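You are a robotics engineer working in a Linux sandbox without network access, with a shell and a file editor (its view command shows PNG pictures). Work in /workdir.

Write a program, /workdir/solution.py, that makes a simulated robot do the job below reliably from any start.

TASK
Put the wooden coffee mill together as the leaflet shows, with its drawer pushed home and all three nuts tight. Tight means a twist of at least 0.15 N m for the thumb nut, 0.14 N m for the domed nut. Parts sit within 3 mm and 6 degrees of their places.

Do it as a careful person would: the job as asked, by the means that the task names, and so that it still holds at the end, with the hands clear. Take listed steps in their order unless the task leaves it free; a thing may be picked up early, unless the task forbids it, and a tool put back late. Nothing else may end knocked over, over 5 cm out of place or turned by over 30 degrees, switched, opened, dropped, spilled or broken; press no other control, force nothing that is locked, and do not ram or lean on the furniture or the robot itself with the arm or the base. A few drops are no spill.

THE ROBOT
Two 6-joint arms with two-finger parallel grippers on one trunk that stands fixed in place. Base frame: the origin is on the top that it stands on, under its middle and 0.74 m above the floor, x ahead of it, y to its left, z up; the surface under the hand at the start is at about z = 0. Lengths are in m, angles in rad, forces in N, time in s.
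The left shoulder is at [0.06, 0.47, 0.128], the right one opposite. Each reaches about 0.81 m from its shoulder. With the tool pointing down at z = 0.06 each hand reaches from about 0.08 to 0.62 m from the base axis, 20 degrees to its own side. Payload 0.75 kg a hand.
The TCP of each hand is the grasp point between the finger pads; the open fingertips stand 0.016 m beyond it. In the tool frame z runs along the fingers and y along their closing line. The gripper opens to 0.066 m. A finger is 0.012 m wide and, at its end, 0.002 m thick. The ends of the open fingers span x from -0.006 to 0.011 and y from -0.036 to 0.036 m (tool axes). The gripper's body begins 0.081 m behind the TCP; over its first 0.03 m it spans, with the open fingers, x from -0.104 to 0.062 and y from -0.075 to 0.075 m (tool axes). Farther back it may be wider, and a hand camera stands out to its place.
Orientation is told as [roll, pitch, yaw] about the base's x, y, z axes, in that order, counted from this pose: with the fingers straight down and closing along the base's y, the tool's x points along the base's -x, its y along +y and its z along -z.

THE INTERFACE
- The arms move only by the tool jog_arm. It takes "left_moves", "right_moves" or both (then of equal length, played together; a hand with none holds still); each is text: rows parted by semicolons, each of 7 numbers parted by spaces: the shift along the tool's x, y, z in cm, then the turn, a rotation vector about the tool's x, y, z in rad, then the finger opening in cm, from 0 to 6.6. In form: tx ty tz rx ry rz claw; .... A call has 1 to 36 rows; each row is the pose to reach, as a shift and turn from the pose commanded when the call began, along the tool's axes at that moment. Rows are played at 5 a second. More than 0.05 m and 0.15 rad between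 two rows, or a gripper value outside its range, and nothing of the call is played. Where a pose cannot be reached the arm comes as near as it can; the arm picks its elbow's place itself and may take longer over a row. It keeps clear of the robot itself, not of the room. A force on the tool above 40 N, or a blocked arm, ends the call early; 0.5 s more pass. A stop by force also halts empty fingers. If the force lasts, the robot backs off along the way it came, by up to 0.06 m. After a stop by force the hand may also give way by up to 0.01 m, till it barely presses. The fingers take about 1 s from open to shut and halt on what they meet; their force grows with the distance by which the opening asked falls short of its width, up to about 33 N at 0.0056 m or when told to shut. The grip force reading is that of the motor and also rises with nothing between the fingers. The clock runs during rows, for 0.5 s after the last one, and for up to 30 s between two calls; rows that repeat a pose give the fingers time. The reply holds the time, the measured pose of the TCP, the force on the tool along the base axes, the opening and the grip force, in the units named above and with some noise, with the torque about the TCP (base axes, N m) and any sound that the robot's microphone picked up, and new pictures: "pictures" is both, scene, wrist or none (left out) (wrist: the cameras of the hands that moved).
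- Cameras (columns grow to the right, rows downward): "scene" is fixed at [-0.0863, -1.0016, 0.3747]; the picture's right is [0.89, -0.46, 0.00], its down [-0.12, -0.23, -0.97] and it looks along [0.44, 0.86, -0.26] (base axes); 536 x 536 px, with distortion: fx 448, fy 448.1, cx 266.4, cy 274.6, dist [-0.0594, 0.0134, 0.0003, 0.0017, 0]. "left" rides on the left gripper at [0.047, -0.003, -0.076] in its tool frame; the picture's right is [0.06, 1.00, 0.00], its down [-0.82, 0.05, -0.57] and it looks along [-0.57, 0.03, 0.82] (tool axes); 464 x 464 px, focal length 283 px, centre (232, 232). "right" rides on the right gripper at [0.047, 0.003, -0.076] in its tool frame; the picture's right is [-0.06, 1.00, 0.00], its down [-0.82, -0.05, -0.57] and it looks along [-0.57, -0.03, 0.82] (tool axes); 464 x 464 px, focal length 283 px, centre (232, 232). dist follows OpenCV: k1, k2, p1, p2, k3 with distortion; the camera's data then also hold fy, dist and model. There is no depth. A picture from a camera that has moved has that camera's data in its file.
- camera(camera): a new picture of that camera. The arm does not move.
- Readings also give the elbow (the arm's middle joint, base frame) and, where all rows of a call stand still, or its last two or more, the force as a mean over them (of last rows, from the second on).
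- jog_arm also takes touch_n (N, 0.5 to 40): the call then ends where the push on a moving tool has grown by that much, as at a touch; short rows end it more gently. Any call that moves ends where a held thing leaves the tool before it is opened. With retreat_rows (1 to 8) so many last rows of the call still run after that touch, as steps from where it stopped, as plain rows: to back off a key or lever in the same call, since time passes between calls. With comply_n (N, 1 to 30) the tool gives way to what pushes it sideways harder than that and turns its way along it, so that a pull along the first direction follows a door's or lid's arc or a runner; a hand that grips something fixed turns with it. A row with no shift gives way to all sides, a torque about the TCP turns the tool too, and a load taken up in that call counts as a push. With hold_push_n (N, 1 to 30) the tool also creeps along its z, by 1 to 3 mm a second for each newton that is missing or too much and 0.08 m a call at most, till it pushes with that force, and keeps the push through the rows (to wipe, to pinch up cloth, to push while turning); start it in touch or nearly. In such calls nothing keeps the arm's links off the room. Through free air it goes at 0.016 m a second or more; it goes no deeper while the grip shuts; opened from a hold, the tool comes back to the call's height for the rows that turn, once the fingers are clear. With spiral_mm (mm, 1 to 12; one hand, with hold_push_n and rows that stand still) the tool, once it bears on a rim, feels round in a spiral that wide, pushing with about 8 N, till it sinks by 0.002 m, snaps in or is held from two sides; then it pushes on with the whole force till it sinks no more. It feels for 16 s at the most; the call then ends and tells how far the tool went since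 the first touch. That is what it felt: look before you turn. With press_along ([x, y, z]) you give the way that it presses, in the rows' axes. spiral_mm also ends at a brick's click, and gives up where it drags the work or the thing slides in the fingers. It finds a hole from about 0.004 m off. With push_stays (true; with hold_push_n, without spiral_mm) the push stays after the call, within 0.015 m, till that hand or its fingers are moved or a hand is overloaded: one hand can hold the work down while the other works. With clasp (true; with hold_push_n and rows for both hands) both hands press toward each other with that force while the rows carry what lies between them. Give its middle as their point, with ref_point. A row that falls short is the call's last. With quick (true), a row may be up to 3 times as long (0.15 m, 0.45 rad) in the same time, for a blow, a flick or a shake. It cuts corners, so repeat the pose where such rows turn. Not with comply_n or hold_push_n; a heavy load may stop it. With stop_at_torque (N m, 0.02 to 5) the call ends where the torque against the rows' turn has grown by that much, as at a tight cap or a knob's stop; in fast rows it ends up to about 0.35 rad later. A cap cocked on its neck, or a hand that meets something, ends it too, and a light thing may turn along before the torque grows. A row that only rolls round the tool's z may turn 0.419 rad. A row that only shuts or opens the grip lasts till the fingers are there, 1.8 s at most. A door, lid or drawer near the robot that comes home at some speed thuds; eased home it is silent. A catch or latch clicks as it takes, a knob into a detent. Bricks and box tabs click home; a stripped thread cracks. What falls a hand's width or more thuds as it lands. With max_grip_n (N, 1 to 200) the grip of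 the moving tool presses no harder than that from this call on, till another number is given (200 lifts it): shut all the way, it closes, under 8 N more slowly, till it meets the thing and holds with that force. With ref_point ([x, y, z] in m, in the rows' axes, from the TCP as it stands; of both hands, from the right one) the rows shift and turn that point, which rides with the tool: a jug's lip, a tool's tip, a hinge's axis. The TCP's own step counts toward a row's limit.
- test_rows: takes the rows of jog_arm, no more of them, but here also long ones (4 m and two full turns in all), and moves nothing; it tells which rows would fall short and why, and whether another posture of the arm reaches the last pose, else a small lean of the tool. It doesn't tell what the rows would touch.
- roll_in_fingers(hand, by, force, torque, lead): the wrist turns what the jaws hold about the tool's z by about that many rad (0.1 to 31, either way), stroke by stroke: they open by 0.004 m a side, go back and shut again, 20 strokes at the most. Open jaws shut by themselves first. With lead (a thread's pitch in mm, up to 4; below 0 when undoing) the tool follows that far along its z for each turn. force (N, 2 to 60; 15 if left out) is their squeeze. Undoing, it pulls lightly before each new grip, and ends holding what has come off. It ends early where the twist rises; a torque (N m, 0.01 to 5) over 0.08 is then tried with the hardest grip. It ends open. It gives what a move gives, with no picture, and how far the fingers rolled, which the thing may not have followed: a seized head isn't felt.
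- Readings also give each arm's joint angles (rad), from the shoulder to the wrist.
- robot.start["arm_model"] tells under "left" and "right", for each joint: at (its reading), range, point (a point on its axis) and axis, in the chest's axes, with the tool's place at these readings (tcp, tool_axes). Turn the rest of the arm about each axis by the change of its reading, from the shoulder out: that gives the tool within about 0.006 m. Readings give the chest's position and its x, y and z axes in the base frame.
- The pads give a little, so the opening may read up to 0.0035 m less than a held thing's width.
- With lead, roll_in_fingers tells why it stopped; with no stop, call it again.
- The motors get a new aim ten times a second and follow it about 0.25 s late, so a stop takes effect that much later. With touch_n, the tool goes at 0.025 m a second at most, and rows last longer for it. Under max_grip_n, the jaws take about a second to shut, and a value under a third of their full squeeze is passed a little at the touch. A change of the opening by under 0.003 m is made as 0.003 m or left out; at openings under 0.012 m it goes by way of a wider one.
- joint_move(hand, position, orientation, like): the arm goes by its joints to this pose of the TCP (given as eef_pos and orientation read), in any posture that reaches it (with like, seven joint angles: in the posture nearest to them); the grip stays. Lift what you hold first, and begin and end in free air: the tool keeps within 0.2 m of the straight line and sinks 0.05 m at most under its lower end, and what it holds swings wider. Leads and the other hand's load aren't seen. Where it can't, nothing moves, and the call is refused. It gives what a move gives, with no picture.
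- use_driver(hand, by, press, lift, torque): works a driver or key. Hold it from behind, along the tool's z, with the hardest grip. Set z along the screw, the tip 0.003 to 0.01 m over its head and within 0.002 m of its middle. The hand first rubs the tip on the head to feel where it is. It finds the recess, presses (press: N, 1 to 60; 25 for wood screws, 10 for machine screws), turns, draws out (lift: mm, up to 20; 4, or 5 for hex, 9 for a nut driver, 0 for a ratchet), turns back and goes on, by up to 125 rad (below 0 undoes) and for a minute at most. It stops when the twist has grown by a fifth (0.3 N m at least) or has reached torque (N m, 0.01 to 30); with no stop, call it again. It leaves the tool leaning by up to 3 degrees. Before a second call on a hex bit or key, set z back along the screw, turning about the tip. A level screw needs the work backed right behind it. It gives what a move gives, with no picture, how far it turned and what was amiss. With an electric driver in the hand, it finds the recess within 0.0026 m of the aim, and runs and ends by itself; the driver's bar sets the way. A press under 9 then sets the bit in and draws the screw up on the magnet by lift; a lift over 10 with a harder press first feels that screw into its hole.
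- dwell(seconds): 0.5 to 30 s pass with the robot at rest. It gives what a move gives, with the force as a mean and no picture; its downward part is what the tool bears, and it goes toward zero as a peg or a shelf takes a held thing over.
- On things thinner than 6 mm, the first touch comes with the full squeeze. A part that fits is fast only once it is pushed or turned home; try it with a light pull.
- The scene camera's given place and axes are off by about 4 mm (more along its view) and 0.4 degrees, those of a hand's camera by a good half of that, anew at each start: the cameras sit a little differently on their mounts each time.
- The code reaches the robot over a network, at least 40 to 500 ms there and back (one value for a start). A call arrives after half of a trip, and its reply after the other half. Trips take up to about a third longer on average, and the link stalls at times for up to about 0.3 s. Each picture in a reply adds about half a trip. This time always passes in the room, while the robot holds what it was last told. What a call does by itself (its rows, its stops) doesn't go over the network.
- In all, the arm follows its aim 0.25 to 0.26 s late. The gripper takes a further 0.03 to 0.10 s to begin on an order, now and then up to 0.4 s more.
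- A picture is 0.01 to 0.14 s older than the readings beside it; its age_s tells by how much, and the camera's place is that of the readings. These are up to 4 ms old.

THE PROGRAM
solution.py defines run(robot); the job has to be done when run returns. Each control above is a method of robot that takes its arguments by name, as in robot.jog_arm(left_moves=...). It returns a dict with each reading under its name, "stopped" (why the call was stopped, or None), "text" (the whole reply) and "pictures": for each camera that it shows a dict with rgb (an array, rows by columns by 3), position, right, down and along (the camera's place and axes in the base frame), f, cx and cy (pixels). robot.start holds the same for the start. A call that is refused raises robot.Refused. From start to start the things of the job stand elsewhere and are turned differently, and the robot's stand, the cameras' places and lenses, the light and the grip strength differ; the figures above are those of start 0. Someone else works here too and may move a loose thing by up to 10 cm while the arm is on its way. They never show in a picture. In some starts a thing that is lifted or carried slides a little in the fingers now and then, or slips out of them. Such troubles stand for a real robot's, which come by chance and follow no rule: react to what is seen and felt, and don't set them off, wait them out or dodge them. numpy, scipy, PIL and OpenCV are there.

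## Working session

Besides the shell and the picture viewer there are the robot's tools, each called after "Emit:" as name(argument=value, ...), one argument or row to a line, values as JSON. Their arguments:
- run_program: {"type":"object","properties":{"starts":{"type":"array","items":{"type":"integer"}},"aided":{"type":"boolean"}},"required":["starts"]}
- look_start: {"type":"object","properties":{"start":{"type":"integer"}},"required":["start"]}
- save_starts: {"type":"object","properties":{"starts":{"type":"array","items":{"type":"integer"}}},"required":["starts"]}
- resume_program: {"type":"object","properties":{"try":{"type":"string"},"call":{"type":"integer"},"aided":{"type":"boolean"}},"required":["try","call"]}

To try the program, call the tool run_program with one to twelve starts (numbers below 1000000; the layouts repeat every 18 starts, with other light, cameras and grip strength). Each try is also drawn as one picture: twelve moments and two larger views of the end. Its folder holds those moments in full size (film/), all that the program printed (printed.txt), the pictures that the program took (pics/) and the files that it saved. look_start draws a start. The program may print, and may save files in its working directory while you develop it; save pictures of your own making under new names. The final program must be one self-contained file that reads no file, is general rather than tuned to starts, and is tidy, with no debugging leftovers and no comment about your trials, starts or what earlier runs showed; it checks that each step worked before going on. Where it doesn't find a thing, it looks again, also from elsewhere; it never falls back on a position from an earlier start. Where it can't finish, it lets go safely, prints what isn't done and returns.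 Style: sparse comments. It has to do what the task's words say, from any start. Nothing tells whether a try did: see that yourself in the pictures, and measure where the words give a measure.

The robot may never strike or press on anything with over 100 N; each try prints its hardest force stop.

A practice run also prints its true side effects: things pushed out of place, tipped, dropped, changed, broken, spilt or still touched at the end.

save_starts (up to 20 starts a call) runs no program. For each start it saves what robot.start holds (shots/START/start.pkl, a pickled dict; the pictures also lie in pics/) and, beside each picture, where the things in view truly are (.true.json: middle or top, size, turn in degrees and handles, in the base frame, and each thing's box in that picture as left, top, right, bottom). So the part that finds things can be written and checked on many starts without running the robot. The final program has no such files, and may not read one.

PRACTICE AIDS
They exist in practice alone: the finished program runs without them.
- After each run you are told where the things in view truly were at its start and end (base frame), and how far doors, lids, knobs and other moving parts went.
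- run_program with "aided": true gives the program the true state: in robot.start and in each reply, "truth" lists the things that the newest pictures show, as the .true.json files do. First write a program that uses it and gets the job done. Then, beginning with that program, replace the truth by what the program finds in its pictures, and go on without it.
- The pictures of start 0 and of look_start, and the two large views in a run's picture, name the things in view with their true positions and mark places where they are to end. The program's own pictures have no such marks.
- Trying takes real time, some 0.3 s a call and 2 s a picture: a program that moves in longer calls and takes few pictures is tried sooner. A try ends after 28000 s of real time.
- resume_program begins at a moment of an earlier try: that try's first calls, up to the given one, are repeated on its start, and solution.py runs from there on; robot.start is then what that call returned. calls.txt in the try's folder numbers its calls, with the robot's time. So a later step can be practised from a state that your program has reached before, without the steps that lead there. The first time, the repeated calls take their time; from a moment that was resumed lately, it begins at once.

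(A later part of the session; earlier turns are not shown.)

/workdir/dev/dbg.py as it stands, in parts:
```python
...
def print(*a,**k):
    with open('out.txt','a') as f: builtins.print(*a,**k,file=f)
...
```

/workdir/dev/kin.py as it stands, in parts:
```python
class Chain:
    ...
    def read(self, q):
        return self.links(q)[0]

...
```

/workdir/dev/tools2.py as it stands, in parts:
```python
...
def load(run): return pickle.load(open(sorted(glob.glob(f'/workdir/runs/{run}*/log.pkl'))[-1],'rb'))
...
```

```bash
cd /workdir; sed -n 280,530p dev/job.py; cat dev/fin.py dev/m5.py dev/dbg.py; cat b f q o s
```

```text
                        break
            if reached < part.thread + 0.0035:
                return
            arm.relax(0)
            arm.move(shift(z=top - reached) @ arm.T, 0.006)
        raise Trouble('the %s does not go on' % part.name)

    def seated(self, view, part):
        """Whether the view shows the part at its seat."""
        B = self.sight_box(view)
        T = B @ part.seat @ spin(yaw_of(inv(B) @ part.T))
        droop = 6 if part is self.crank else 1
        found = fit([view], part.shape, T, freedom(T, (0.7, 0.7, 2.5), (1, droop, 4 if part.period else 0)), self.around(T, [part]), (8, 6, 4, 2.5))
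        off = difference(found.T, T)
        note('seated', part.name, '%.2f' % found.score, found.count, (off * 1000).round(1), show=(view, [(part.shape, found.T)] + self.around(T, [part])))
        if found.score < 0.35 or norm(off[:2]) > 0.003 or abs(off[2]) > (0.009 if part is self.crank else 0.003):
            return False
        part.T = self.box.T @ part.seat @ spin(yaw_of(inv(B) @ found.T))
        return True

    def centre_on(self, arm, nut, depth=0.0, wind=-WIND):
        """Put the open fingers round a nut on its thread, depth from the middle of the last joint."""
        arm.opening = nut.width + 0.018
        arm.roll(wind - arm.q[5])
        centre = apply(self.sight_box(arm.look()) @ nut.seat, (0, 0, 0.019))
        arm.settle(tool_pose(centre, heading(arm.T)) @ shift(-depth), 0.0006, 0.001)
        arm.relax(0)

    def shut_on(self, arm, nut):
        arm.grip(0)
        if abs(arm.width - nut.width + 0.0015) > 0.0015:
            note('bad hold', arm.width)
            return False
        return True

    def run_down(self, arm, nut):
        """Turn a nut, stroke by stroke, until it is felt to seat."""
        self.centre_on(arm, nut)
        for _ in range(4 + int(max(nut.to_turn, 0) / (2 * WIND))):
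            if not self.shut_on(arm, nut):
                self.centre_on(arm, nut)
                continue
            start = arm.q[5]
            quick = np.clip(nut.to_turn - 1, 0, WIND - start)
            free = (quick < 0.1 or arm.roll(quick, 0.25, stop_at_torque=0.1))
            free = free and (WIND - arm.q[5] < 0.1 or arm.roll(WIND - arm.q[5], 0.08, stop_at_torque=0.1))
            nut.to_turn -= arm.q[5] - start
            arm.grip(nut.width + 0.009)
            if not free:
                break
            arm.roll(-WIND - arm.q[5])
        note('run down, left %.1f' % nut.to_turn)

    def stroke(self, arm, torque):
        """A short turn; tells whether the wrist felt that torque."""
        felt = not arm.roll(0.42, 0.06, stop_at_torque=torque) and 'torque' in str(arm.reply['stopped'])
        note('stroke', torque, felt, arm.width, arm.twist, arm.reply['right_ft_force'][2], 'q6 %.2f' % (arm.q[5] + WIND), *[t['yaw'] for n, t in truth(SPY[0].last).items() if 'nut' in n and t['centre'][2] > 0.1])
        return felt

    def tighten(self, arm, nut, torque):
        """Twist a seated nut, held in the middle of the pads."""
        self.centre_on(arm, nut, 0.003)
        felt = self.shut_on(arm, nut) and self.stroke(arm, torque)
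        arm.grip(nut.width + 0.009)
        return felt

    def bear_down(self, arm, nut):
        """Twist a nut on which the grip alone slips, with the fingertips pressed on its shoulder."""
        shoulder = apply(self.sight_box(arm.look()) @ nut.seat, (0, 0, nut.shoulder + 0.0157))
        arm.move(shift(z=shoulder[2] + 0.01 - arm.T[2, 3]) @ arm.T, 0.005)
        arm.roll(-WIND - arm.q[5])
        goal = tool_pose(shoulder, heading(arm.T)) @ shift(-0.004)
        arm.grip(nut.span or nut.width + 0.009)
        arm.settle(shift(z=0.0025) @ goal, 0.0005, 0.001)
        arm.grip(nut.span)
        arm.go_on(shift(z=-0.014) @ goal, 0.003)
        note('bear', (difference(arm.T, goal) * 1000).round(1)[:3])
        felt = self.stroke(arm, 0.2)
        arm.relax(0)
        arm.move(shift(z=0.006) @ goal, 0.004)
        arm.grip(nut.width + 0.018)
        return felt

    def start_thread(self, arm, nut):
        arm.relax(0.5)
        start = arm.q[5]
        arm.roll(WIND - start, 0.25, stop_at_torque=0.1)
        nut.to_turn = 2 * np.pi * nut.thread / nut.pitch - (arm.q[5] - start)
        nut.T, arm.load = self.box.T @ nut.seat, None
        arm.grip(nut.width + 0.018)
        arm.relax(0)

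    def screw_on(self, arm, nut):
        above = apply(self.box.T @ nut.seat, (0, 0, 0.045))
        if norm(arm.T[:2, 3] - above[:2]) > 0.005:
            arm.opening = nut.width + 0.018
            self.travel(arm, tool_pose(above, arm.bearing(above)))
        for _ in range(3):
            self.run_down(arm, nut)
            tell(NAMES[nut.name], 'crank', 'mill box')
            nut.tight = self.tighten(arm, nut, 0.1) and (any(self.tighten(arm, nut, torque) for torque in TORQUES)
                                                         or any(self.bear_down(arm, nut) for _ in range(5))
                                                         or self.tighten(arm, nut, 0.12))
            if nut.tight:
                arm.move(shift(z=0.025) @ arm.T, 0.005)
                return
        raise Trouble('the %s does not come tight' % nut.name)

    def bar_crank(self):
        """Hold the shut left fingers level in the way of the crank's knob."""
        arm, centre = self.left, self.box.T[:3, 3]
        plane = shift(*centre) @ spin(arm.bearing(centre))
        goal = plane @ tool_pose((-0.084, 0, 0.178), 0, 1.3)
        arm.opening = 0
        # The wrist is straightened in the plane of the arm, where it cannot flip.
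        way = [plane @ tool_pose((-0.2, 0, 0.22), 0, 0.2), goal @ shift(z=-0.06)]
        for T in way:
            self.travel(arm, T)
        self.way_back = way[::-1]
        arm.move(goal, 0.01)

    def unbar_crank(self):
        if self.way_back:
            self.left.move(self.way_back[0], 0.01)
            self.travel(self.left, self.way_back[1])
        self.way_back = None

    def turn_crank(self, nut):
        """Turn the crank, by its nut, to where the leaflet shows it."""
        arm, crank = self.right, self.crank
        for _ in range(4):
            arm.opening = OPEN
            centre = self.box.T[:3, 3] + (0, 0, 0.16)
            view = self.look_at(arm, centre, arm.bearing(centre), 0.75, 0.22)
            if view is None:
                break
            seat = self.sight_box(view) @ crank.seat
            found = best(fit([view], crank.shape, T, freedom(T, (0.7, 0.7, 0.7), (0.5, 2, 4)), self.around(T, [crank]), (8, 4, 2.5))
                         for _, T in search([view], crank.shape, seat, 0.002, crank.turns(0.07)))
            angle = yaw_of(inv(seat) @ found.T)
            note('crank at %.0f' % np.degrees(angle), '%.2f' % found.score, found.count, show=(view, [(crank.shape, found.T)]))
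            tell('crank')
            crank.T = self.box.T @ crank.seat @ spin(angle)
            if found.score < FOUND:
                break
            if abs(angle) < 0.05:
                return
            angle = (angle + 0.7) % (2 * np.pi) - 0.7
            above = tool_pose(apply(self.box.T @ nut.seat, (0, 0, 0.045)), arm.bearing(centre))
            arm.opening = nut.width + 0.018
            self.travel(arm, above)
            self.centre_on(arm, nut, wind=-angle / 2)
            if self.shut_on(arm, nut):
                arm.roll(angle, 0.12, stop_at_torque=0.12)
                crank.T = self.box.T @ crank.seat
            arm.grip(nut.width + 0.018)
            arm.move(shift(z=0.025) @ arm.T, 0.005)
        raise Trouble('the crank is not where the leaflet shows it')

    def sight_key(self, arm):
        """How the square on the shaft is turned."""
        arm.opening = OPEN
        top = self.box.T[:3, 3] + (0, 0, 0.15)
        view = self.look_at(arm, top, arm.bearing(top), 0.6, 0.16)
        if view:
            seat = self.sight_box(view) @ Shaft.seat
            found = best(fit([view], Shaft.mark, seat @ spin(turn), freedom(seat, (0.7, 0.7, 0.5), (0, 0, 6)),
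                             self.around(seat, [self.shaft]), (4, 2.5)) for turn in self.shaft.turns(np.radians(10)))
            note('key %.0f' % np.degrees(wrap(yaw_of(inv(seat) @ found.T), np.pi / 2)), '%.2f' % found.score, found.count, show=(view, [(Shaft.shape, found.T)]))
            tell('burr shaft')
            if found.score > FOUND:
                self.shaft.T = self.box.T @ Shaft.seat @ spin(yaw_of(inv(seat) @ found.T))

    def mount(self, arm, part):
        if part.keyed:
            self.sight_key(arm)
        G, seat = self.plan(arm, part)
        self.pick(arm, part, G)
        self.place(arm, part, seat)
        if part.thread:
            self.start_thread(arm, part)
        else:
            self.release(arm)
        part.mounted = True

    def check(self, arm, part):
        arm.grip(OPEN)
        if not self.seated(arm.look(), part):
            note('NOT SEATED')
        tell(NAMES[part.name], 'mill box')

    def step(self, arm, part):
        """One step of the leaflet, taken up from wherever it has got to."""
        if part is self.drawer:
            if not part.mounted:
                self.fit_drawer()
            self.push_drawer()
            if not self.workable(self.box.T, -0.003):
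                self.slide_box(next(self.box_poses()))
            return
        self.park(self.left if arm is self.right else self.right)
        if isinstance(part, DomedNut) and not part.tight:
            self.bar_crank()
        if not part.mounted:
            self.mount(arm, part)
        if part.thread and not part.tight:
            self.screw_on(arm, part)
        self.check(arm, part)
        if isinstance(part, DomedNut):
            self.unbar_crank()
            self.park(self.left)
            self.turn_crank(part)

    def let_go(self, arm):
        """Put down what the hand holds and draw it back."""
        if arm is self.left:
            self.unbar_crank()
        if arm.load:
            arm.move(shift(z=0.03) @ arm.T, 0.006)
            self.put_back(arm)
        arm.grip(min(max(arm.opening, arm.width + 0.008), OPEN))

    def complete(self, part):
        arm = self.arms[part.hand]
        for attempt in range(ATTEMPTS):
            try:
                if attempt:
                    for hand in self.arms.values():
                        self.let_go(hand)
                    self.park(self.left if arm is self.right else self.right)
                    arm.opening = OPEN
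                    self.find_box(arm)
                if not part.mounted and (attempt or part.T is None):
                    self.find(arm, part, SIDES[arm.name] if part.T is None else part.T[:2, 3])
                return self.step(arm, part)
            except Trouble as trouble:
                print('Trouble with the %s: %s.' % (part.name, trouble))
                tell(NAMES[part.name], 'mill box')
        for hand in self.arms.values():
            self.let_go(hand)
        raise Trouble('the %s is not done' % part.name)

    def prepare(self):
        self.park(self.left)
        for arm in (self.right, self.left):
            self.calibrate(arm)
            self.survey(arm, [p for p in self.steps if p.hand == arm.name], SIDES[arm.name], 0.18)
            del self.unseen[arm.name]
            self.park(arm)
        self.home = self.box.T


def run(robot):
    job, done = Job(robot), 0
    try:
        job.prepare()
        for part in job.steps:
            job.complete(part)
            done += 1
    except (Trouble, robot.Refused) as trouble:
        print('Giving up: %s.' % trouble)
    for arm in job.arms.values():
        try:
            job.let_go(arm)
            job.park(arm)
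        except (Trouble, robot.Refused) as trouble:
            print('The %s hand is not clear: %s.' % (arm.name, trouble))
    if done < len(job.steps):
        print('Not done: %s.' % ', '.join(part.name for part in job.steps[done:]))
    else:
        print('The mill is together.')
def main(job,robot):
    if job.box.T is None: job.prepare(); snapshot(job,'cal')
    for k,part in enumerate(job.steps):
        if k<getattr(job,'done',0): continue
        job.complete(part); job.done=k+1
        snapshot(job,'done%d'%k)
    for arm in job.arms.values(): job.park(arm)
    tell('')
import pickle, time, base64, zlib, traceback
from PIL import Image
np.set_printoptions(precision=4,suppress=True,linewidth=200)
import builtins
def print(*a,**k):
    with open('out.txt','a') as f: builtins.print(*a,**k,file=f)
LOG=[]; VIEWS=[]; TAG=['']; SHOWN=[]; SPY=[]
def note(*a,show=None):
    if show:
        v,items=show; SHOWN.append((v.i,[(next((c.__name__ for c in Part.__subclasses__() if c.shape is s),None),T) for s,T in items],v.T,a[0]))
        a=a+('<%d v%d>'%(len(SHOWN)-1,v.i),)
    print('[%d]'%SPY[0].n,*a)
class Spy:
    def __init__(s, robot, n=0): s._r=robot; s.start=robot.start; s.Refused=robot.Refused; s.n=n; s.last=robot.start; SPY.append(s)
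    def __getattr__(s,k):
        f=getattr(s._r,k)
        def g(**kw):
            a=f(**kw); s.n+=1
            if 'truth' in a: s.last=a
            extra=[l for l in a['text'].split('\n') if not l.startswith(('left_','right_','time_s','chest','truth'))and 'allow a turn' not in l and 'stops so far' not in l]
            if (extra and k!='camera') or a['stopped']: print('  [%d] %s NOTE'%(s.n,k), '|'.join(extra or [a['stopped']]).replace('; the commanded pose is now the measured one',''))
            LOG.append((k,kw,{x:y for x,y in a.items() if x!='pictures'}))
            return a
        return g
def truth(reply):
    T={}
    for t in reply.get('truth') or []: T[t['name'] if t['name'] not in T else t['name']+'2']=t
    return T
def tpose(t): return spin(np.radians(t['yaw']), (t['centre'][0],t['centre'][1],t['foot_top_z'][0]))
NAMES={'drawer':'grounds drawer','burr ring':'burr ring','burr shaft':'burr shaft','hopper':'brass hopper','bridge':'shaft bridge','thumb nut':'thumb nut','collar':'notched collar','crank':'mill crank','domed nut':'domed nut','box':'mill box'}
def tell(*names):
    T=truth(SPY[0].last); b=T.get('mill box'); out=[]
    for n,t in T.items():
        if any(x in n for x in names):
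            if n=='mill box' or not b: out.append('%s %s %d/%d'%(n,t['centre'][:2],t['yaw'],t['tilt']))
            else: out.append('%s %s %d/%d'%(n,(apply(inv(tpose(b)),t['centre'])*1000).round().astype(int),t['yaw']-b['yaw'],t['tilt']))
    if out: print('   TRUTH','; '.join(out))
_look=Arm.look
def look(self,*a,**k):
    v=_look(self,*a,**k); v.i=len(VIEWS)
    VIEWS.append(dict(n=self.name,tag=TAG[0],call=self.robot.n,rgb=v.rgb,f=v.f,q=v.q,width=v.width,T=v.T,tool=v.tool,mount=self.mount,truth=self.robot.last.get('truth'),load=self.load and (type(self.load[0]).__name__,self.load[1])))
    return v
Arm.look=look
STATES={}
def plain(o): return {k:v for k,v in vars(o).items() if isinstance(v,(np.ndarray,float,int,bool,str,type(None),np.floating)) and k!='points'}
def snapshot(job,name):
    parts=[job.box]+job.steps
    s=dict(call=SPY[0].n,job=plain(job),unseen=dict(job.unseen),parts=[plain(p) for p in parts],cov=job.calibration.covariance,
           start={k:SPY[0].start[k] for k in ('arm_model','chest position')},
           arms={n:(plain(a),a.chain.errors,a.load and (parts.index(a.load[0]),a.load[1])) for n,a in job.arms.items()})
    STATES[name]=pickle.dumps(s); print('== STATE',name,'call',SPY[0].n,'t',SPY[0].last.get('time_s'))
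def begin(robot):
    if 'RESUME' not in globals(): return Job(Spy(robot))
    s=pickle.loads(zlib.decompress(base64.b64decode(RESUME))); spy=Spy(robot,s['call'])
    spy.start=dict(robot.start,**s['start']); cam=dict(right=(1,0,0),down=(0,1,0),along=(0,0,1),position=(0,0,0)); spy.start['pictures']=dict(left=cam,right=cam)
    job=Job(spy); parts=[job.box]+job.steps; vars(job).update(s['job']); job.unseen=s['unseen']; job.calibration.covariance=s['cov']
    for p,d in zip(parts,s['parts']): vars(p).update(d)
    for n,(d,e,l) in s['arms'].items():
        a=job.arms[n]; vars(a).update(d); a.chain.errors=e; a.load=l and (parts[l[0]],l[1])
    r=spy.dwell(seconds=0.5)
    for a in job.arms.values():
        q=a.q; a.note(r); a.aim=a.aim+a.q-q; a.goal=a.q
        if np.abs(a.q-q).max()>0.01: print('resumed off',a.name,a.q-q); assert np.abs(a.q-q).max()<0.04
    return job
def dump(**more): pickle.dump(dict(start=SPY[0].start,log=LOG,views=VIEWS,shown=SHOWN,states=STATES,**more), open('log.pkl','wb'))
def run(robot):
    job=begin(robot)
    try: main(job,SPY[0])
    except Exception: print(traceback.format_exc())
    finally: dump(box=job.box.T)
#!/bin/bash
# b MAIN [RUN STATE]
cd /workdir; for f in geo vis parts kin arm cell job dbg $1; do cat dev/$f.py; done > solution.py
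if [ -n "$2" ]; then python3 - "$2" "$3" <<'P'
import pickle,glob,sys,base64,zlib
f=sorted(glob.glob(f'/workdir/runs/{sys.argv[1]}*/log.pkl'))[-1]; s=pickle.load(open(f,'rb'))['states'][sys.argv[2]]
open('/workdir/solution.py','a').write('RESUME=%r\n'%base64.b64encode(zlib.compress(s)).decode()); print(f,'call',pickle.loads(s)['call'])
P
fi
python3 dev/check.py
#!/usr/bin/env python3
# builds the final file
import re,subprocess
src=''.join(open(f'/workdir/dev/{f}.py').read() for f in 'geo vis parts kin arm cell job fin'.split())
src=re.sub(r'(?m)^ *(note|tell)\(.*\n','',src)
src=re.sub(r'\n{4,}','\n\n\n',src).rstrip()+'\n'
open('/workdir/solution.py','w').write(src); subprocess.run(['python3','/workdir/dev/check.py'])
#!/usr/bin/env python3
# q RUN: short digest
import glob,sys,re
for f in sorted(glob.glob(f'/workdir/runs/{sys.argv[1]}*/out.txt')):
    print('##',f.split('/')[-2]); row=[]
    L=[re.sub(r' +',' ',re.sub(r' *<\d+ v\d+>','',l.strip())) for l in open(f)]
    def out(s):
        global row
        if row: print('  ',' '.join(row)); row=[]
        if s: print(s[:210])
    for l in L:
        m=re.match(r'\[(\d+)\] (\S+) ?(.*)',l); w=m.group(3).split() if m else []; k=m.group(2) if m else ''
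        if k=='plan': row.append('|%s %s'%(m.group(1),w[0][:6] if w[0]!='burr' else w[1]))
        elif k=='sunk': row.append('s'+w[1])
        elif k=='wiggle': row.append('w'+w[-1])
        elif k=='closed': F=w[-1]
        elif k=='run': row.append('rd'+w[-1])
        elif k=='stroke': row.append('%s%s'%(w[0][1:],'!' if w[1]=='True' else ''))
        elif k=='bear': row.append('B')
        elif k=='in': row.append('in')
        elif k=='drawer' and w[0]=='out': row.append('out'+w[1])
        elif k=='crank': row.append('crank'+w[1])
        elif k=='load':
            a,b=map(float,w[0].split('/'))
            if b>a+0.05: row.append('slid')
            if max(a,b)<0.55: row.append('load%.2f'%max(a,b))
        elif k=='seated': 
            sc=float(next(x for x in w if re.match(r'0\.\d\d',x)))
            if sc<0.55: row.append('seated%.2f'%sc)
        elif k=='box':
            if w[0]=='off': row.append('off'+''.join(w[1:]).replace('.',' ')[:0])
            elif float(w[0])<0.55: row.append('box'+w[0])
        elif k=='refind':
            sc=float(next(x for x in w if re.match(r'-?0\.\d\d',x)))
            if sc<0.55: row.append('refind%.2f'%sc)
        elif k in('survey','cal','fingers','key','drawer','find') or 'torque grew' in l or l.startswith(('TRUTH','== STATE','File','^','~','raise','try:','job.','self.','return','arm.')): pass
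        else: out(l)
    out('')
    T=[l for l in L if l.startswith('TRUTH')]
    print('   grip',F,'END',re.sub(r'grounds |burr |brass |shaft b|notched |mill |TRUTH ','',T[-1]) if T else '')
#!/bin/bash
for f in /workdir/runs/$1*/out.txt; do echo "## $f"; sed 's/ *<[0-9]* v[0-9]*>//; s/  */ /g' $f | grep -v '^\[[0-9]*\] \(box 0\.[6-9]\|refind.* 0\.[5-9][0-9] \|fingers\)\|== STATE\|^ File\|^ [~^ ]*$' ; done
#!/usr/bin/env python3
# s RUN [scale] items: N = shown overlay (cropped), fN = shown overlay (full), vN = plain view
exec(open('/workdir/dev/tools2.py').read())
d=load(sys.argv[1]); ims=[]; scale=1; cols=4; gain=1
labels=[]
for a in sys.argv[2:]:
    if a[0]=='x': scale=int(a[1:]); continue
    if a[0]=='c': cols=int(a[1:]); continue
    if a[0]=='g': gain=float(a[1:]); continue
    labels.append(a)
    if a[0]=='v':
        a=a[1:].split(':'); im=np.clip(d['views'][int(a[0])]['rgb'][::-1,::-1]*float(gain),0,255).astype(np.uint8)
        if len(a)>1: x0,y0,x1,y1=map(int,a[1].split(',')); im=im[y0:y1,x0:x1]
        ims.append(cv2.resize(im,None,fx=scale,fy=scale,interpolation=cv2.INTER_CUBIC)); continue
    i,items,T,tag=d['shown'][int(a.lstrip('f'))]; v=mk(d,i); v.T=T
    ims.append(draw(v,[(globals()[n].shape,X) for n,X in items],scale,None if a[0]=='f' else 'auto',gain=gain,pad=15))
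sheet(ims,cols=cols,labels=labels)
```

```bash
cd /workdir; cat dev/tools2.py dev/tools.py dev/off.py dev/lay.py dev/ed.py dev/check.py; ls runs | tail -20; ls shots | head -30; ls start0/pics; cat runs/037_start42/out.txt | tail -40
```

```text
import pickle, glob, json, sys
from PIL import Image
for _f in ('geo','vis','parts','kin','arm','cell','job'): exec(open(f'/workdir/dev/{_f}.py').read())
_t=open('/workdir/dev/tools.py').read(); exec(_t[_t.index('np.set_print'):])
def load(run): return pickle.load(open(sorted(glob.glob(f'/workdir/runs/{run}*/log.pkl'))[-1],'rb'))
def mk(d,i):
    r=d['views'][i]; v=View(dict(rgb=r['rgb'],f=r['f'],cx=232,cy=232),r['T']); v.cover(finger_areas(r['width']),inv(r['mount'])); v.i=i
    v.tool,v.q,v.width=r['tool'],r['q'],r['width']; return v
def note(*a,**k): print(*a)
import pickle, glob, json, sys
from PIL import Image, ImageDraw
for _f in ('geo','kin','vis'): exec(open(f'/workdir/dev/{_f}.py').read())
np.set_printoptions(precision=4,suppress=True,linewidth=200)
def cam_pose(c): 
    return pose(Rot.from_matrix(np.array([c['right'],c['down'],c['along']]).T).as_matrix(), c['position'])
def load(run):
    d=pickle.load(open(glob.glob(f'/workdir/runs/{run}*/log.pkl')[0],'rb'))
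    return d
def truth(reply):
    T={}
    for t in reply['truth']: T[t['name'] if t['name'] not in T else t['name']+'2']=t
    return T
def tpose(t): return spin(np.radians(t['yaw']), (t['centre'][0],t['centre'][1],t['foot_top_z'][0]))
def draw(view, items, scale=2, crop=None, others=(), rot=True, pad=25, gain=1):
    im=cv2.resize(np.clip(view.rgb*float(gain),0,255).astype(np.uint8),None,fx=scale,fy=scale,interpolation=cv2.INTER_CUBIC)
    allp=[]
    for k,(shape,T) in enumerate(items):
        P,uv,n=view.trace(apply(T,shape.points),*view.samples(shape,T,list(others)+[it for j,it in enumerate(items) if j!=k],spacing=5/scale))
        allp.append(uv)
        for u in (uv+0.5)*scale-0.5:
            a,b=int(round(u[0])),int(round(u[1])); im[b:b+1,a:a+1]=[(0,255,0),(0,255,255),(255,0,255),(255,255,255)][k%4]
    if crop=='auto':
        uv=np.vstack(allp); lo=np.maximum(uv.min(0)-pad,0).astype(int); hi=(uv.max(0)+pad).astype(int); crop=(lo[0],lo[1],hi[0],hi[1])
    if crop is not None: im=im[crop[1]*scale:crop[3]*scale,crop[0]*scale:crop[2]*scale]
    return im[::-1,::-1] if rot else im
def sheet(ims,out='/workdir/v/a.png',cols=3,labels=None):
    rows=[ims[i:i+cols] for i in range(0,len(ims),cols)]
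    W=max(sum(i.shape[1] for i in r) for r in rows); H=sum(max(i.shape[0] for i in r) for r in rows)
    M=np.zeros((H,W,3),np.uint8); y=0; k=0
    for r in rows:
        x=0
        for i in r:
            M[y:y+i.shape[0],x:x+i.shape[1]]=i
            if labels: cv2.putText(M,str(labels[k]),(x+3,y+14),0,0.5,(0,255,0),1)
            x+=i.shape[1]; k+=1
        y+=max(i.shape[0] for i in r)
    Image.fromarray(M).save(out)
def finger_mask(view):
    g=cv2.GaussianBlur(view.rgb,(0,0),1).astype(int)
    m=np.zeros(g.shape[:2],np.uint8)
    cv2.fillPoly(m,[np.array([(0,215),(138,165),(152,215),(50,464),(0,464)]),np.array([(464,215),(325,165),(312,215),(410,464),(464,464)])],1)
    view.covered=m
def shift_search(view, shape, T, reach=40, others=()):
    P,uv,n=view.trace(apply(T,shape.points),*view.samples(shape,T,others,spacing=4))
    gx=cv2.Sobel(view.image,cv2.CV_32F,1,0,ksize=3)/8; gy=cv2.Sobel(view.image,cv2.CV_32F,0,1,ksize=3)/8
    maps=[]
    for k in range(8):
        a=k*np.pi/8; g=np.linalg.norm(gx*np.cos(a)+gy*np.sin(a),axis=2); h=np.linalg.norm(-gx*np.sin(a)+gy*np.cos(a),axis=2)
        g=np.maximum(g-h,0); g=g*g/(g*g+60); g[view.covered>0]=0.1
        maps.append(np.pad(cv2.GaussianBlur(cv2.dilate(g,np.ones((3,3))),(0,0),1.5),reach))
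    b=np.round(np.arctan2(n[:,1],n[:,0])/(np.pi/8)).astype(int)%8
    S=np.zeros((2*reach+1,2*reach+1))
    for (u,v),k in zip(np.round(uv).astype(int),b): S+=maps[k][v:v+2*reach+1,u:u+2*reach+1]
    dv,du=np.array(np.unravel_index(S.argmax(),S.shape))-reach
    return np.array([du,dv]),S.max()/len(uv)
def align_cam(view, shape, T, reach=40):
    # turn the camera so that the shape lies on the picture
    best=None; T0=view.T
    for roll in (0,-0.04,0.04):
        view.T=T0@pose(rotation((0,0,roll)))
        d,s=shift_search(view,shape,T,reach)
        if best is None or s>best[0]: best=(s,view.T@pose(rotation((d[1]/view.f,-d[0]/view.f,0))))
    view.T=best[1]
    return best[0]
def bundle(build, p, free, obs, reaches=(6,6,4,4,3,3,2.5,2.5), psig=3.0, verbose=True):
    """obs: list of dict(view, T, spread, others). Fits free parameters and each pose."""
    p=dict(p); p0=dict(p)
    for o in obs: o.setdefault('prior',o['T']); o.setdefault('x',np.zeros(o['spread'].shape[1]))
    for reach in reaches:
        S=build(p); dP=[]
        for k in free:
            q=dict(p); q[k]+=0.05; dP.append((build(q).points-S.points)/0.05)
        rows=[]
        for o in obs:
            v=o['view']; T=o['T']; ends,t=v.samples(S,T,o.get('others',()),spacing=2)
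            P,uv,n=v.trace(apply(T,S.points),ends,t)
            if len(P)==0: rows.append(None); continue
            J=v.jacobian(P,n,T[:3,3])
            Jp=np.array([((d[ends[:,0]]*(1-t[:,None])+d[ends[:,1]]*t[:,None])@T[:3,:3].T*J[:,:3]).sum(1) for d in dP]).T.reshape(len(P),len(free))
            rows.append((*v.edges(uv,n,reach),J@o['spread'],Jp))
        dp=np.zeros(len(free)); dx=[np.zeros(len(o['x'])) for o in obs]
        for sigma in np.geomspace(reach*0.6,max(0.6,reach*0.2),6):
            A=np.eye(len(free))/psig**2; b=-np.array([p[k]-p0[k] for k in free])/psig**2; back=[]
            for o,r,d in zip(obs,rows,dx):
                if r is None: back.append(None); continue
                tg,w=pick_edges(r[0],r[1],r[2]@d+r[3]@dp,sigma); w=w/(4*sigma**2)
                Hx=np.linalg.inv((r[2].T*w)@r[2]+np.eye(len(d))); Hxp=(r[2].T*w)@r[3]; bx=(r[2].T*w)@tg-o['x']
                A+=(r[3].T*w)@r[3]-Hxp.T@Hx@Hxp; b+=(r[3].T*w)@tg-Hxp.T@Hx@bx; back.append((Hx,Hxp,bx))
                o['score']=(w*4*sigma**2).mean()
            dp=np.linalg.solve(A,b)
            dx=[d if k is None else k[0]@(k[2]-k[1]@dp) for k,d in zip(back,dx)]
        for k,d in zip(free,dp): p[k]+=d
        for o,d in zip(obs,dx): o['x']=o['x']+d; o['T']=moved(o['prior'],o['spread']@o['x'])
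    sd=np.sqrt(np.diag(np.linalg.inv(A)))
    if verbose: print(', '.join(f'{k}={p[k]:.2f}({s:.2f})' for k,s in zip(free,sd)), '| scores', np.round([o.get('score',0) for o in obs],2))
    return p
exec(open('/workdir/dev/tools2.py').read())
def tell(*a): pass
class Stub: pass
def restore(run,name):
    d=load(run); s=pickle.loads(d['states'][name]); r=Stub(); r.start=d['start']
    job=Job(r); parts=[job.box]+job.steps; vars(job).update(s['job']); job.unseen=s['unseen']; job.calibration.covariance=s['cov']
    for p,x in zip(parts,s['parts']): vars(p).update(x)
    for n,(x,e,l) in s['arms'].items():
        a=job.arms[n]; vars(a).update(x); a.chain.errors=e; a.load=l and (parts[l[0]],l[1])
    return job,d
exec(open('/workdir/dev/tools2.py').read())
import time
NAMES={'drawer':'grounds drawer','burr ring':'burr ring','burr shaft':'burr shaft','hopper':'brass hopper','bridge':'shaft bridge','thumb nut':'thumb nut','collar':'notched collar','crank':'mill crank','domed nut':'domed nut','box':'mill box'}
def layout(s):
    class R: start=pickle.load(open(f'/workdir/shots/{s}/start.pkl','rb'))
    job=Job(R); seen={}
    for f in glob.glob(f'/workdir/shots/{s}/pics/*.true.json'): seen.update(truth({'truth':json.load(open(f))['things']}))
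    job.box.T=tpose(seen['mill box']); n=0
    for p in job.steps:
        name=NAMES[p.name]
        if p.name=='thumb nut': name+=('','2')[n]; n+=1
        if name not in seen: p.T=job.steps[0].T@shift(0.135,-0.03); continue
        p.T=tpose(seen[name])
        if p.name=='crank': p.T=p.T@shift(-0.0435)
    job.unseen={}
    return job
def edit(name,*pairs):
    p=f'/workdir/dev/{name}.py'; s=open(p).read()
    for pair in pairs:
        if len(pair)==3:
            a,b,new=pair; i=s.index(a); j=s.index(b,i+1) if b else len(s); s=s[:i]+new+s[j:]
        else:
            assert s.count(pair[0])>=1, pair[0]
            s=s.replace(*pair)
    open(p,'w').write(s)
import symtable,builtins,sys
src=open('/workdir/solution.py').read(); top=symtable.symtable(src,'solution.py','exec')
known={"RESUME"}|{s.get_name() for s in top.get_symbols() if s.is_assigned() or s.is_imported() or s.is_namespace()}|set(dir(builtins))
def walk(t):
    for s in t.get_symbols():
        if s.is_referenced() and s.is_global() and s.get_name() not in known: print('UNDEFINED',s.get_name(),'in',t.get_name())
    for c in t.get_children(): walk(c)
walk(top); exec(compile(src,'solution.py','exec'),{'__name__':'x'}); print('ok',src.count('\n'),'lines')
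027_start22
028_start22
029_start22
030_start22
031_start23
031_start29
032_start36
032_start37
032_start38
032_start39
032_start42
032_start43
033_start42
034_start42
035_start42
036_start38
037_start37
037_start38
037_start42
037_start43
0
1
10
11
12
13
14
15
16
17
2
3
4
5
6
7
8
9
000_left.json
000_left.png
000_right.json
000_right.png
000_scene.json
000_scene.png
[116] box 0.78 351 [-0.  -0.3 -2.  -0.6] <11 v41>
[116] in [ 1.   0.8 -0. ] [-0.  -0.3 -0.6 -0.5  1.5 -0.6]
[121] box 0.83 578 [-2.3 -1.7  0.5  2. ] <12 v42>
[121] drawer out 41.9 0.72 204 <13 v42>
   TRUTH mill box [0.267, -0.064] -74/0; grounds drawer [  0 -62  31] 0/0
[127] box 0.80 618 [-0.4 -0.1  0.7  2.2] <14 v43>
[127] drawer out 0.1 0.56 178 <15 v43>
   TRUTH mill box [0.268, -0.064] -75/0; grounds drawer [ -1 -20  31] 0/0
== STATE done0 call 127 t None
[127] plan burr ring cost 0.70 yaw [-30. -74.] lean 20.0
[129] refind burr ring 0.76 [-1.9 -0.1  0.4  0. ] <16 v44>
[131] refind burr ring 0.72 [-0.  -0.2 -0.2  0. ] <17 v45>
[140] closed [ 2.1 -2.2  1.1] width 0.0393 20.4
[142] load 0.71/0.71 431 [-0.4 -0.3 -0.   2.  -2.4 -0. ]  <18 v46>
  [143] jog_arm NOTE heard: thud|stopped in row 21 (left hand): the held thing left the tool
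Trouble with the burr ring: the burr ring slipped out of the fingers.
   TRUTH mill box [0.268, -0.065] -75/0; burr ring [-96 100  25] 129/58
[147] find box 0.73 438 [ 1.  -0.3 -0.  -9.1] <19 v47>
[155] survey burr ring 0.29 0.28 0.25
[163] survey burr ring 0.38 0.34 0.28 0.20
Trouble with the burr ring: the burr ring is not to be seen.
[167] find box 0.73 437 [ 0.2  0.1 -0.   0. ] <20 v56>
[175] survey burr ring 0.20 0.19 0.19
[183] survey burr ring 0.38 0.37 0.28
Trouble with the burr ring: the burr ring is not to be seen.
[187] find box 0.73 440 [-0.5 -0.1 -0.1  0.9] <21 v65>
[195] survey burr ring 0.21 0.20 0.20
[203] survey burr ring 0.37 0.32 0.27 0.22 0.21
Trouble with the burr ring: the burr ring is not to be seen.
Traceback (most recent call last):
  File "solution.py", line 1782, in run
    try: main(job,SPY[0])
         ~~~~^^^^^^^^^^^^
  File "solution.py", line 1789, in main
    job.complete(part); job.done=k+1
    ~~~~~~~~~~~~^^^^^^
  File "solution.py", line 1705, in complete
    raise Trouble('the %s is not done' % part.name)
<run_path>.Trouble: the burr ring is not done
```

```bash
cd /workdir; ./s 037_start42 c4 v48 v49 v50 v51 v52 v53 v54 v55; cp v/a.png v/b.png; grep -n "Trouble\|TRUTH\|survey\|find box" runs/037_start43/out.txt | tail -20
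```

```text
68:   TRUTH mill box [0.222, -0.04] -129/0; burr shaft [ -1   1 117] 3/0
76:Trouble with the hopper: the hopper slipped out of the fingers.
77:   TRUTH mill box [0.222, -0.04] -129/0; brass hopper [ -87 -133   31] 26/66
78:[198] find box 0.81 449 [-0.2  0.1  0.   1. ] <35 v57>
79:[206] survey hopper 0.32 0.30 0.26 0.25 0.23
80:[214] survey hopper 0.28 0.27 0.26 0.26 0.25
81:Trouble with the hopper: the hopper is not to be seen.
82:   TRUTH mill box [0.222, -0.04] -129/0; brass hopper [ -87 -133   31] 26/66
83:[218] find box 0.81 448 [-0.3 -0.   0.1  0.2] <36 v66>
84:[226] survey hopper 0.26 0.24 0.23 0.22 0.22
85:[234] survey hopper 0.29 0.26 0.25 0.24 0.23
86:Trouble with the hopper: the hopper is not to be seen.
87:   TRUTH mill box [0.222, -0.04] -129/0; brass hopper [ -87 -133   31] 26/66
88:[238] find box 0.81 452 [ 0.1  0.4 -0.  -0.4] <37 v75>
89:[246] survey hopper 0.26 0.23 0.23 0.23 0.22
90:[254] survey hopper 0.28 0.26 0.25 0.25 0.25
91:Trouble with the hopper: the hopper is not to be seen.
92:   TRUTH mill box [0.222, -0.04] -129/0; brass hopper [ -87 -133   31] 26/66
101:    raise Trouble('the %s is not done' % part.name)
102:<run_path>.Trouble: the hopper is not done
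```

View /workdir/v/b.png

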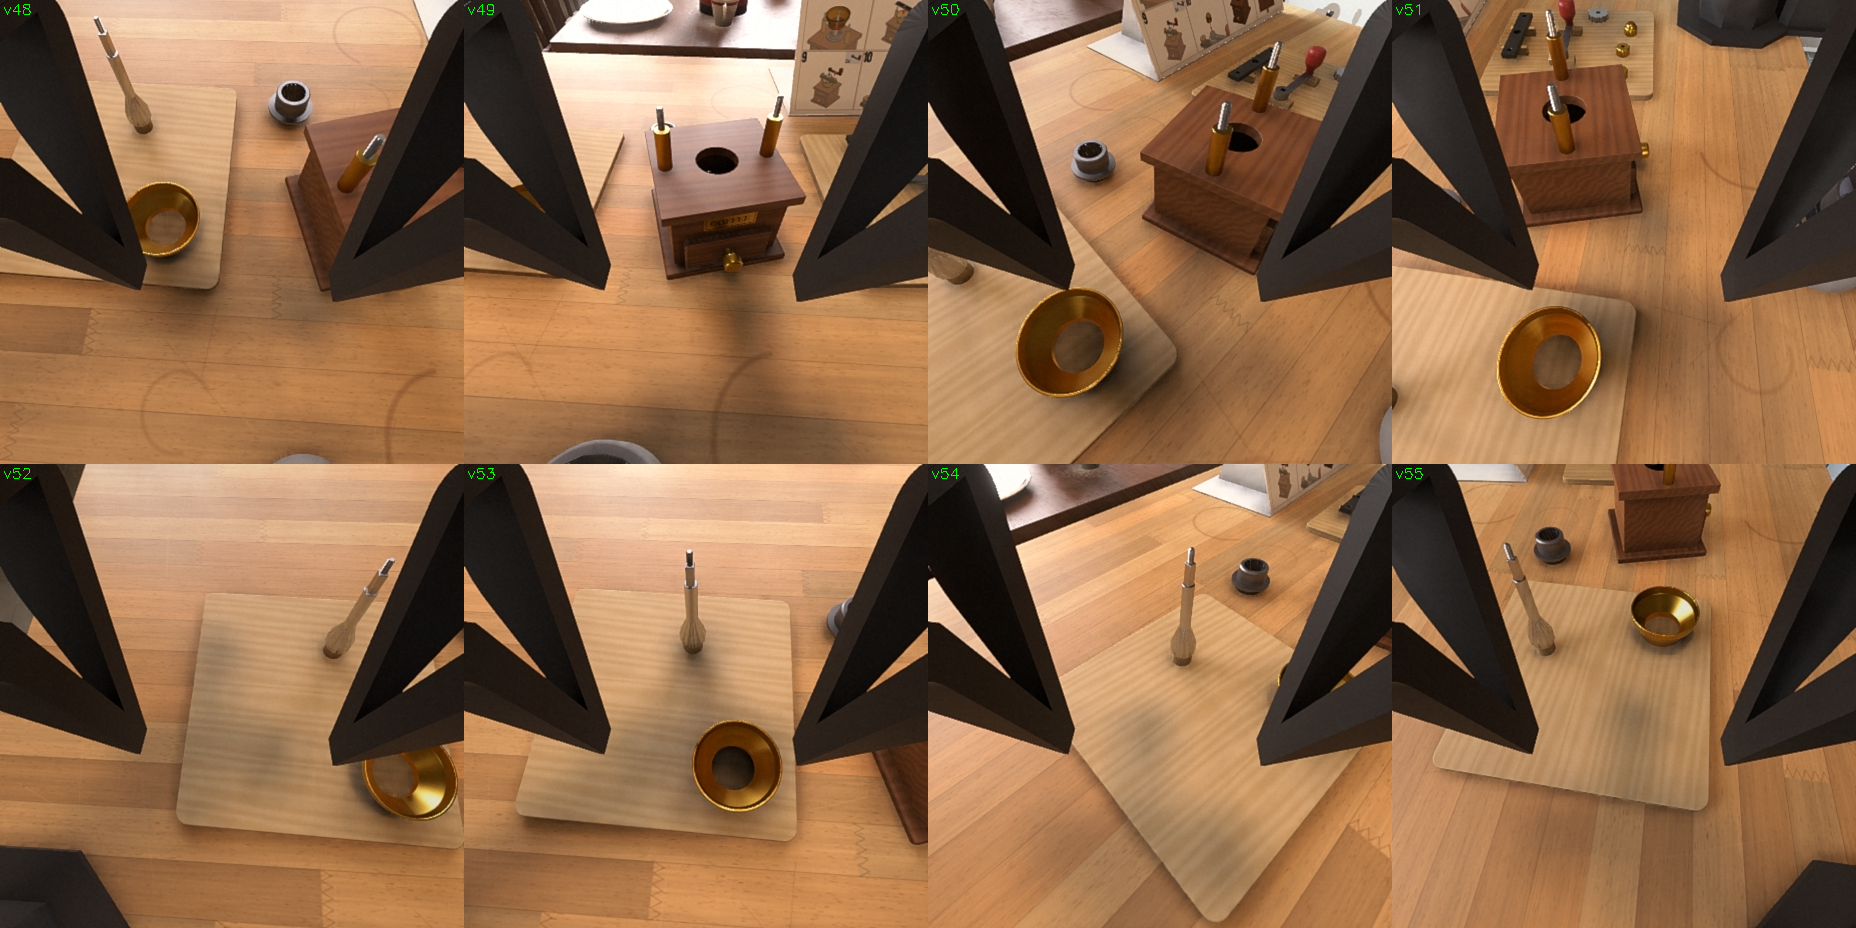

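```bash
cd /workdir; cat > dev/w1.py <<'E'
exec(open('/workdir/dev/tools2.py').read())
d=load(sys.argv[1])
for i,v in enumerate(d['views']):
    for t in v['truth'] or []:
        if t['name']==sys.argv[2] and i>int(sys.argv[3]): print(i,{k:x for k,x in t.items() if k not in('name','boxes')}); break
E
python3 dev/w1.py 037_start42 "burr ring" 44 | head -12; python3 dev/w1.py 037_start43 "brass hopper" 54 | head -8; ./s 037_start43 c4 v58 v59 v60 v61 v62 v63 v64 v65
```

```text
45 {'centre': [0.393, 0.288, 0.027], 'size': [0.054, 0.054, 0.034], 'yaw': -92.0, 'tilt': 0, 'foot_top_z': [0.01, 0.044]}
46 {'centre': [0.391, 0.287, 0.054], 'size': [0.054, 0.054, 0.034], 'yaw': -91.0, 'tilt': 1, 'foot_top_z': [0.037, 0.072]}
55 {'centre': [0.242, 0.188, 0.027], 'size': [0.077, 0.077, 0.033], 'yaw': -97.0, 'tilt': 0, 'foot_top_z': [0.01, 0.043]}
56 {'centre': [0.239, 0.191, 0.055], 'size': [0.077, 0.077, 0.033], 'yaw': -93.0, 'tilt': 1, 'foot_top_z': [0.038, 0.072]}
57 {'centre': [0.173, 0.111, 0.031], 'size': [0.077, 0.077, 0.033], 'yaw': -103.0, 'tilt': 66, 'foot_top_z': [-0.016, 0.078]}
58 {'centre': [0.173, 0.111, 0.031], 'size': [0.077, 0.077, 0.033], 'yaw': -103.0, 'tilt': 66, 'foot_top_z': [-0.016, 0.078]}
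59 {'centre': [0.173, 0.111, 0.031], 'size': [0.077, 0.077, 0.033], 'yaw': -103.0, 'tilt': 66, 'foot_top_z': [-0.016, 0.078]}
60 {'centre': [0.173, 0.111, 0.031], 'size': [0.077, 0.077, 0.033], 'yaw': -103.0, 'tilt': 66, 'foot_top_z': [-0.016, 0.078]}
61 {'centre': [0.173, 0.111, 0.031], 'size': [0.077, 0.077, 0.033], 'yaw': -103.0, 'tilt': 66, 'foot_top_z': [-0.016, 0.078]}
62 {'centre': [0.173, 0.111, 0.031], 'size': [0.077, 0.077, 0.033], 'yaw': -103.0, 'tilt': 66, 'foot_top_z': [-0.016, 0.078]}
```

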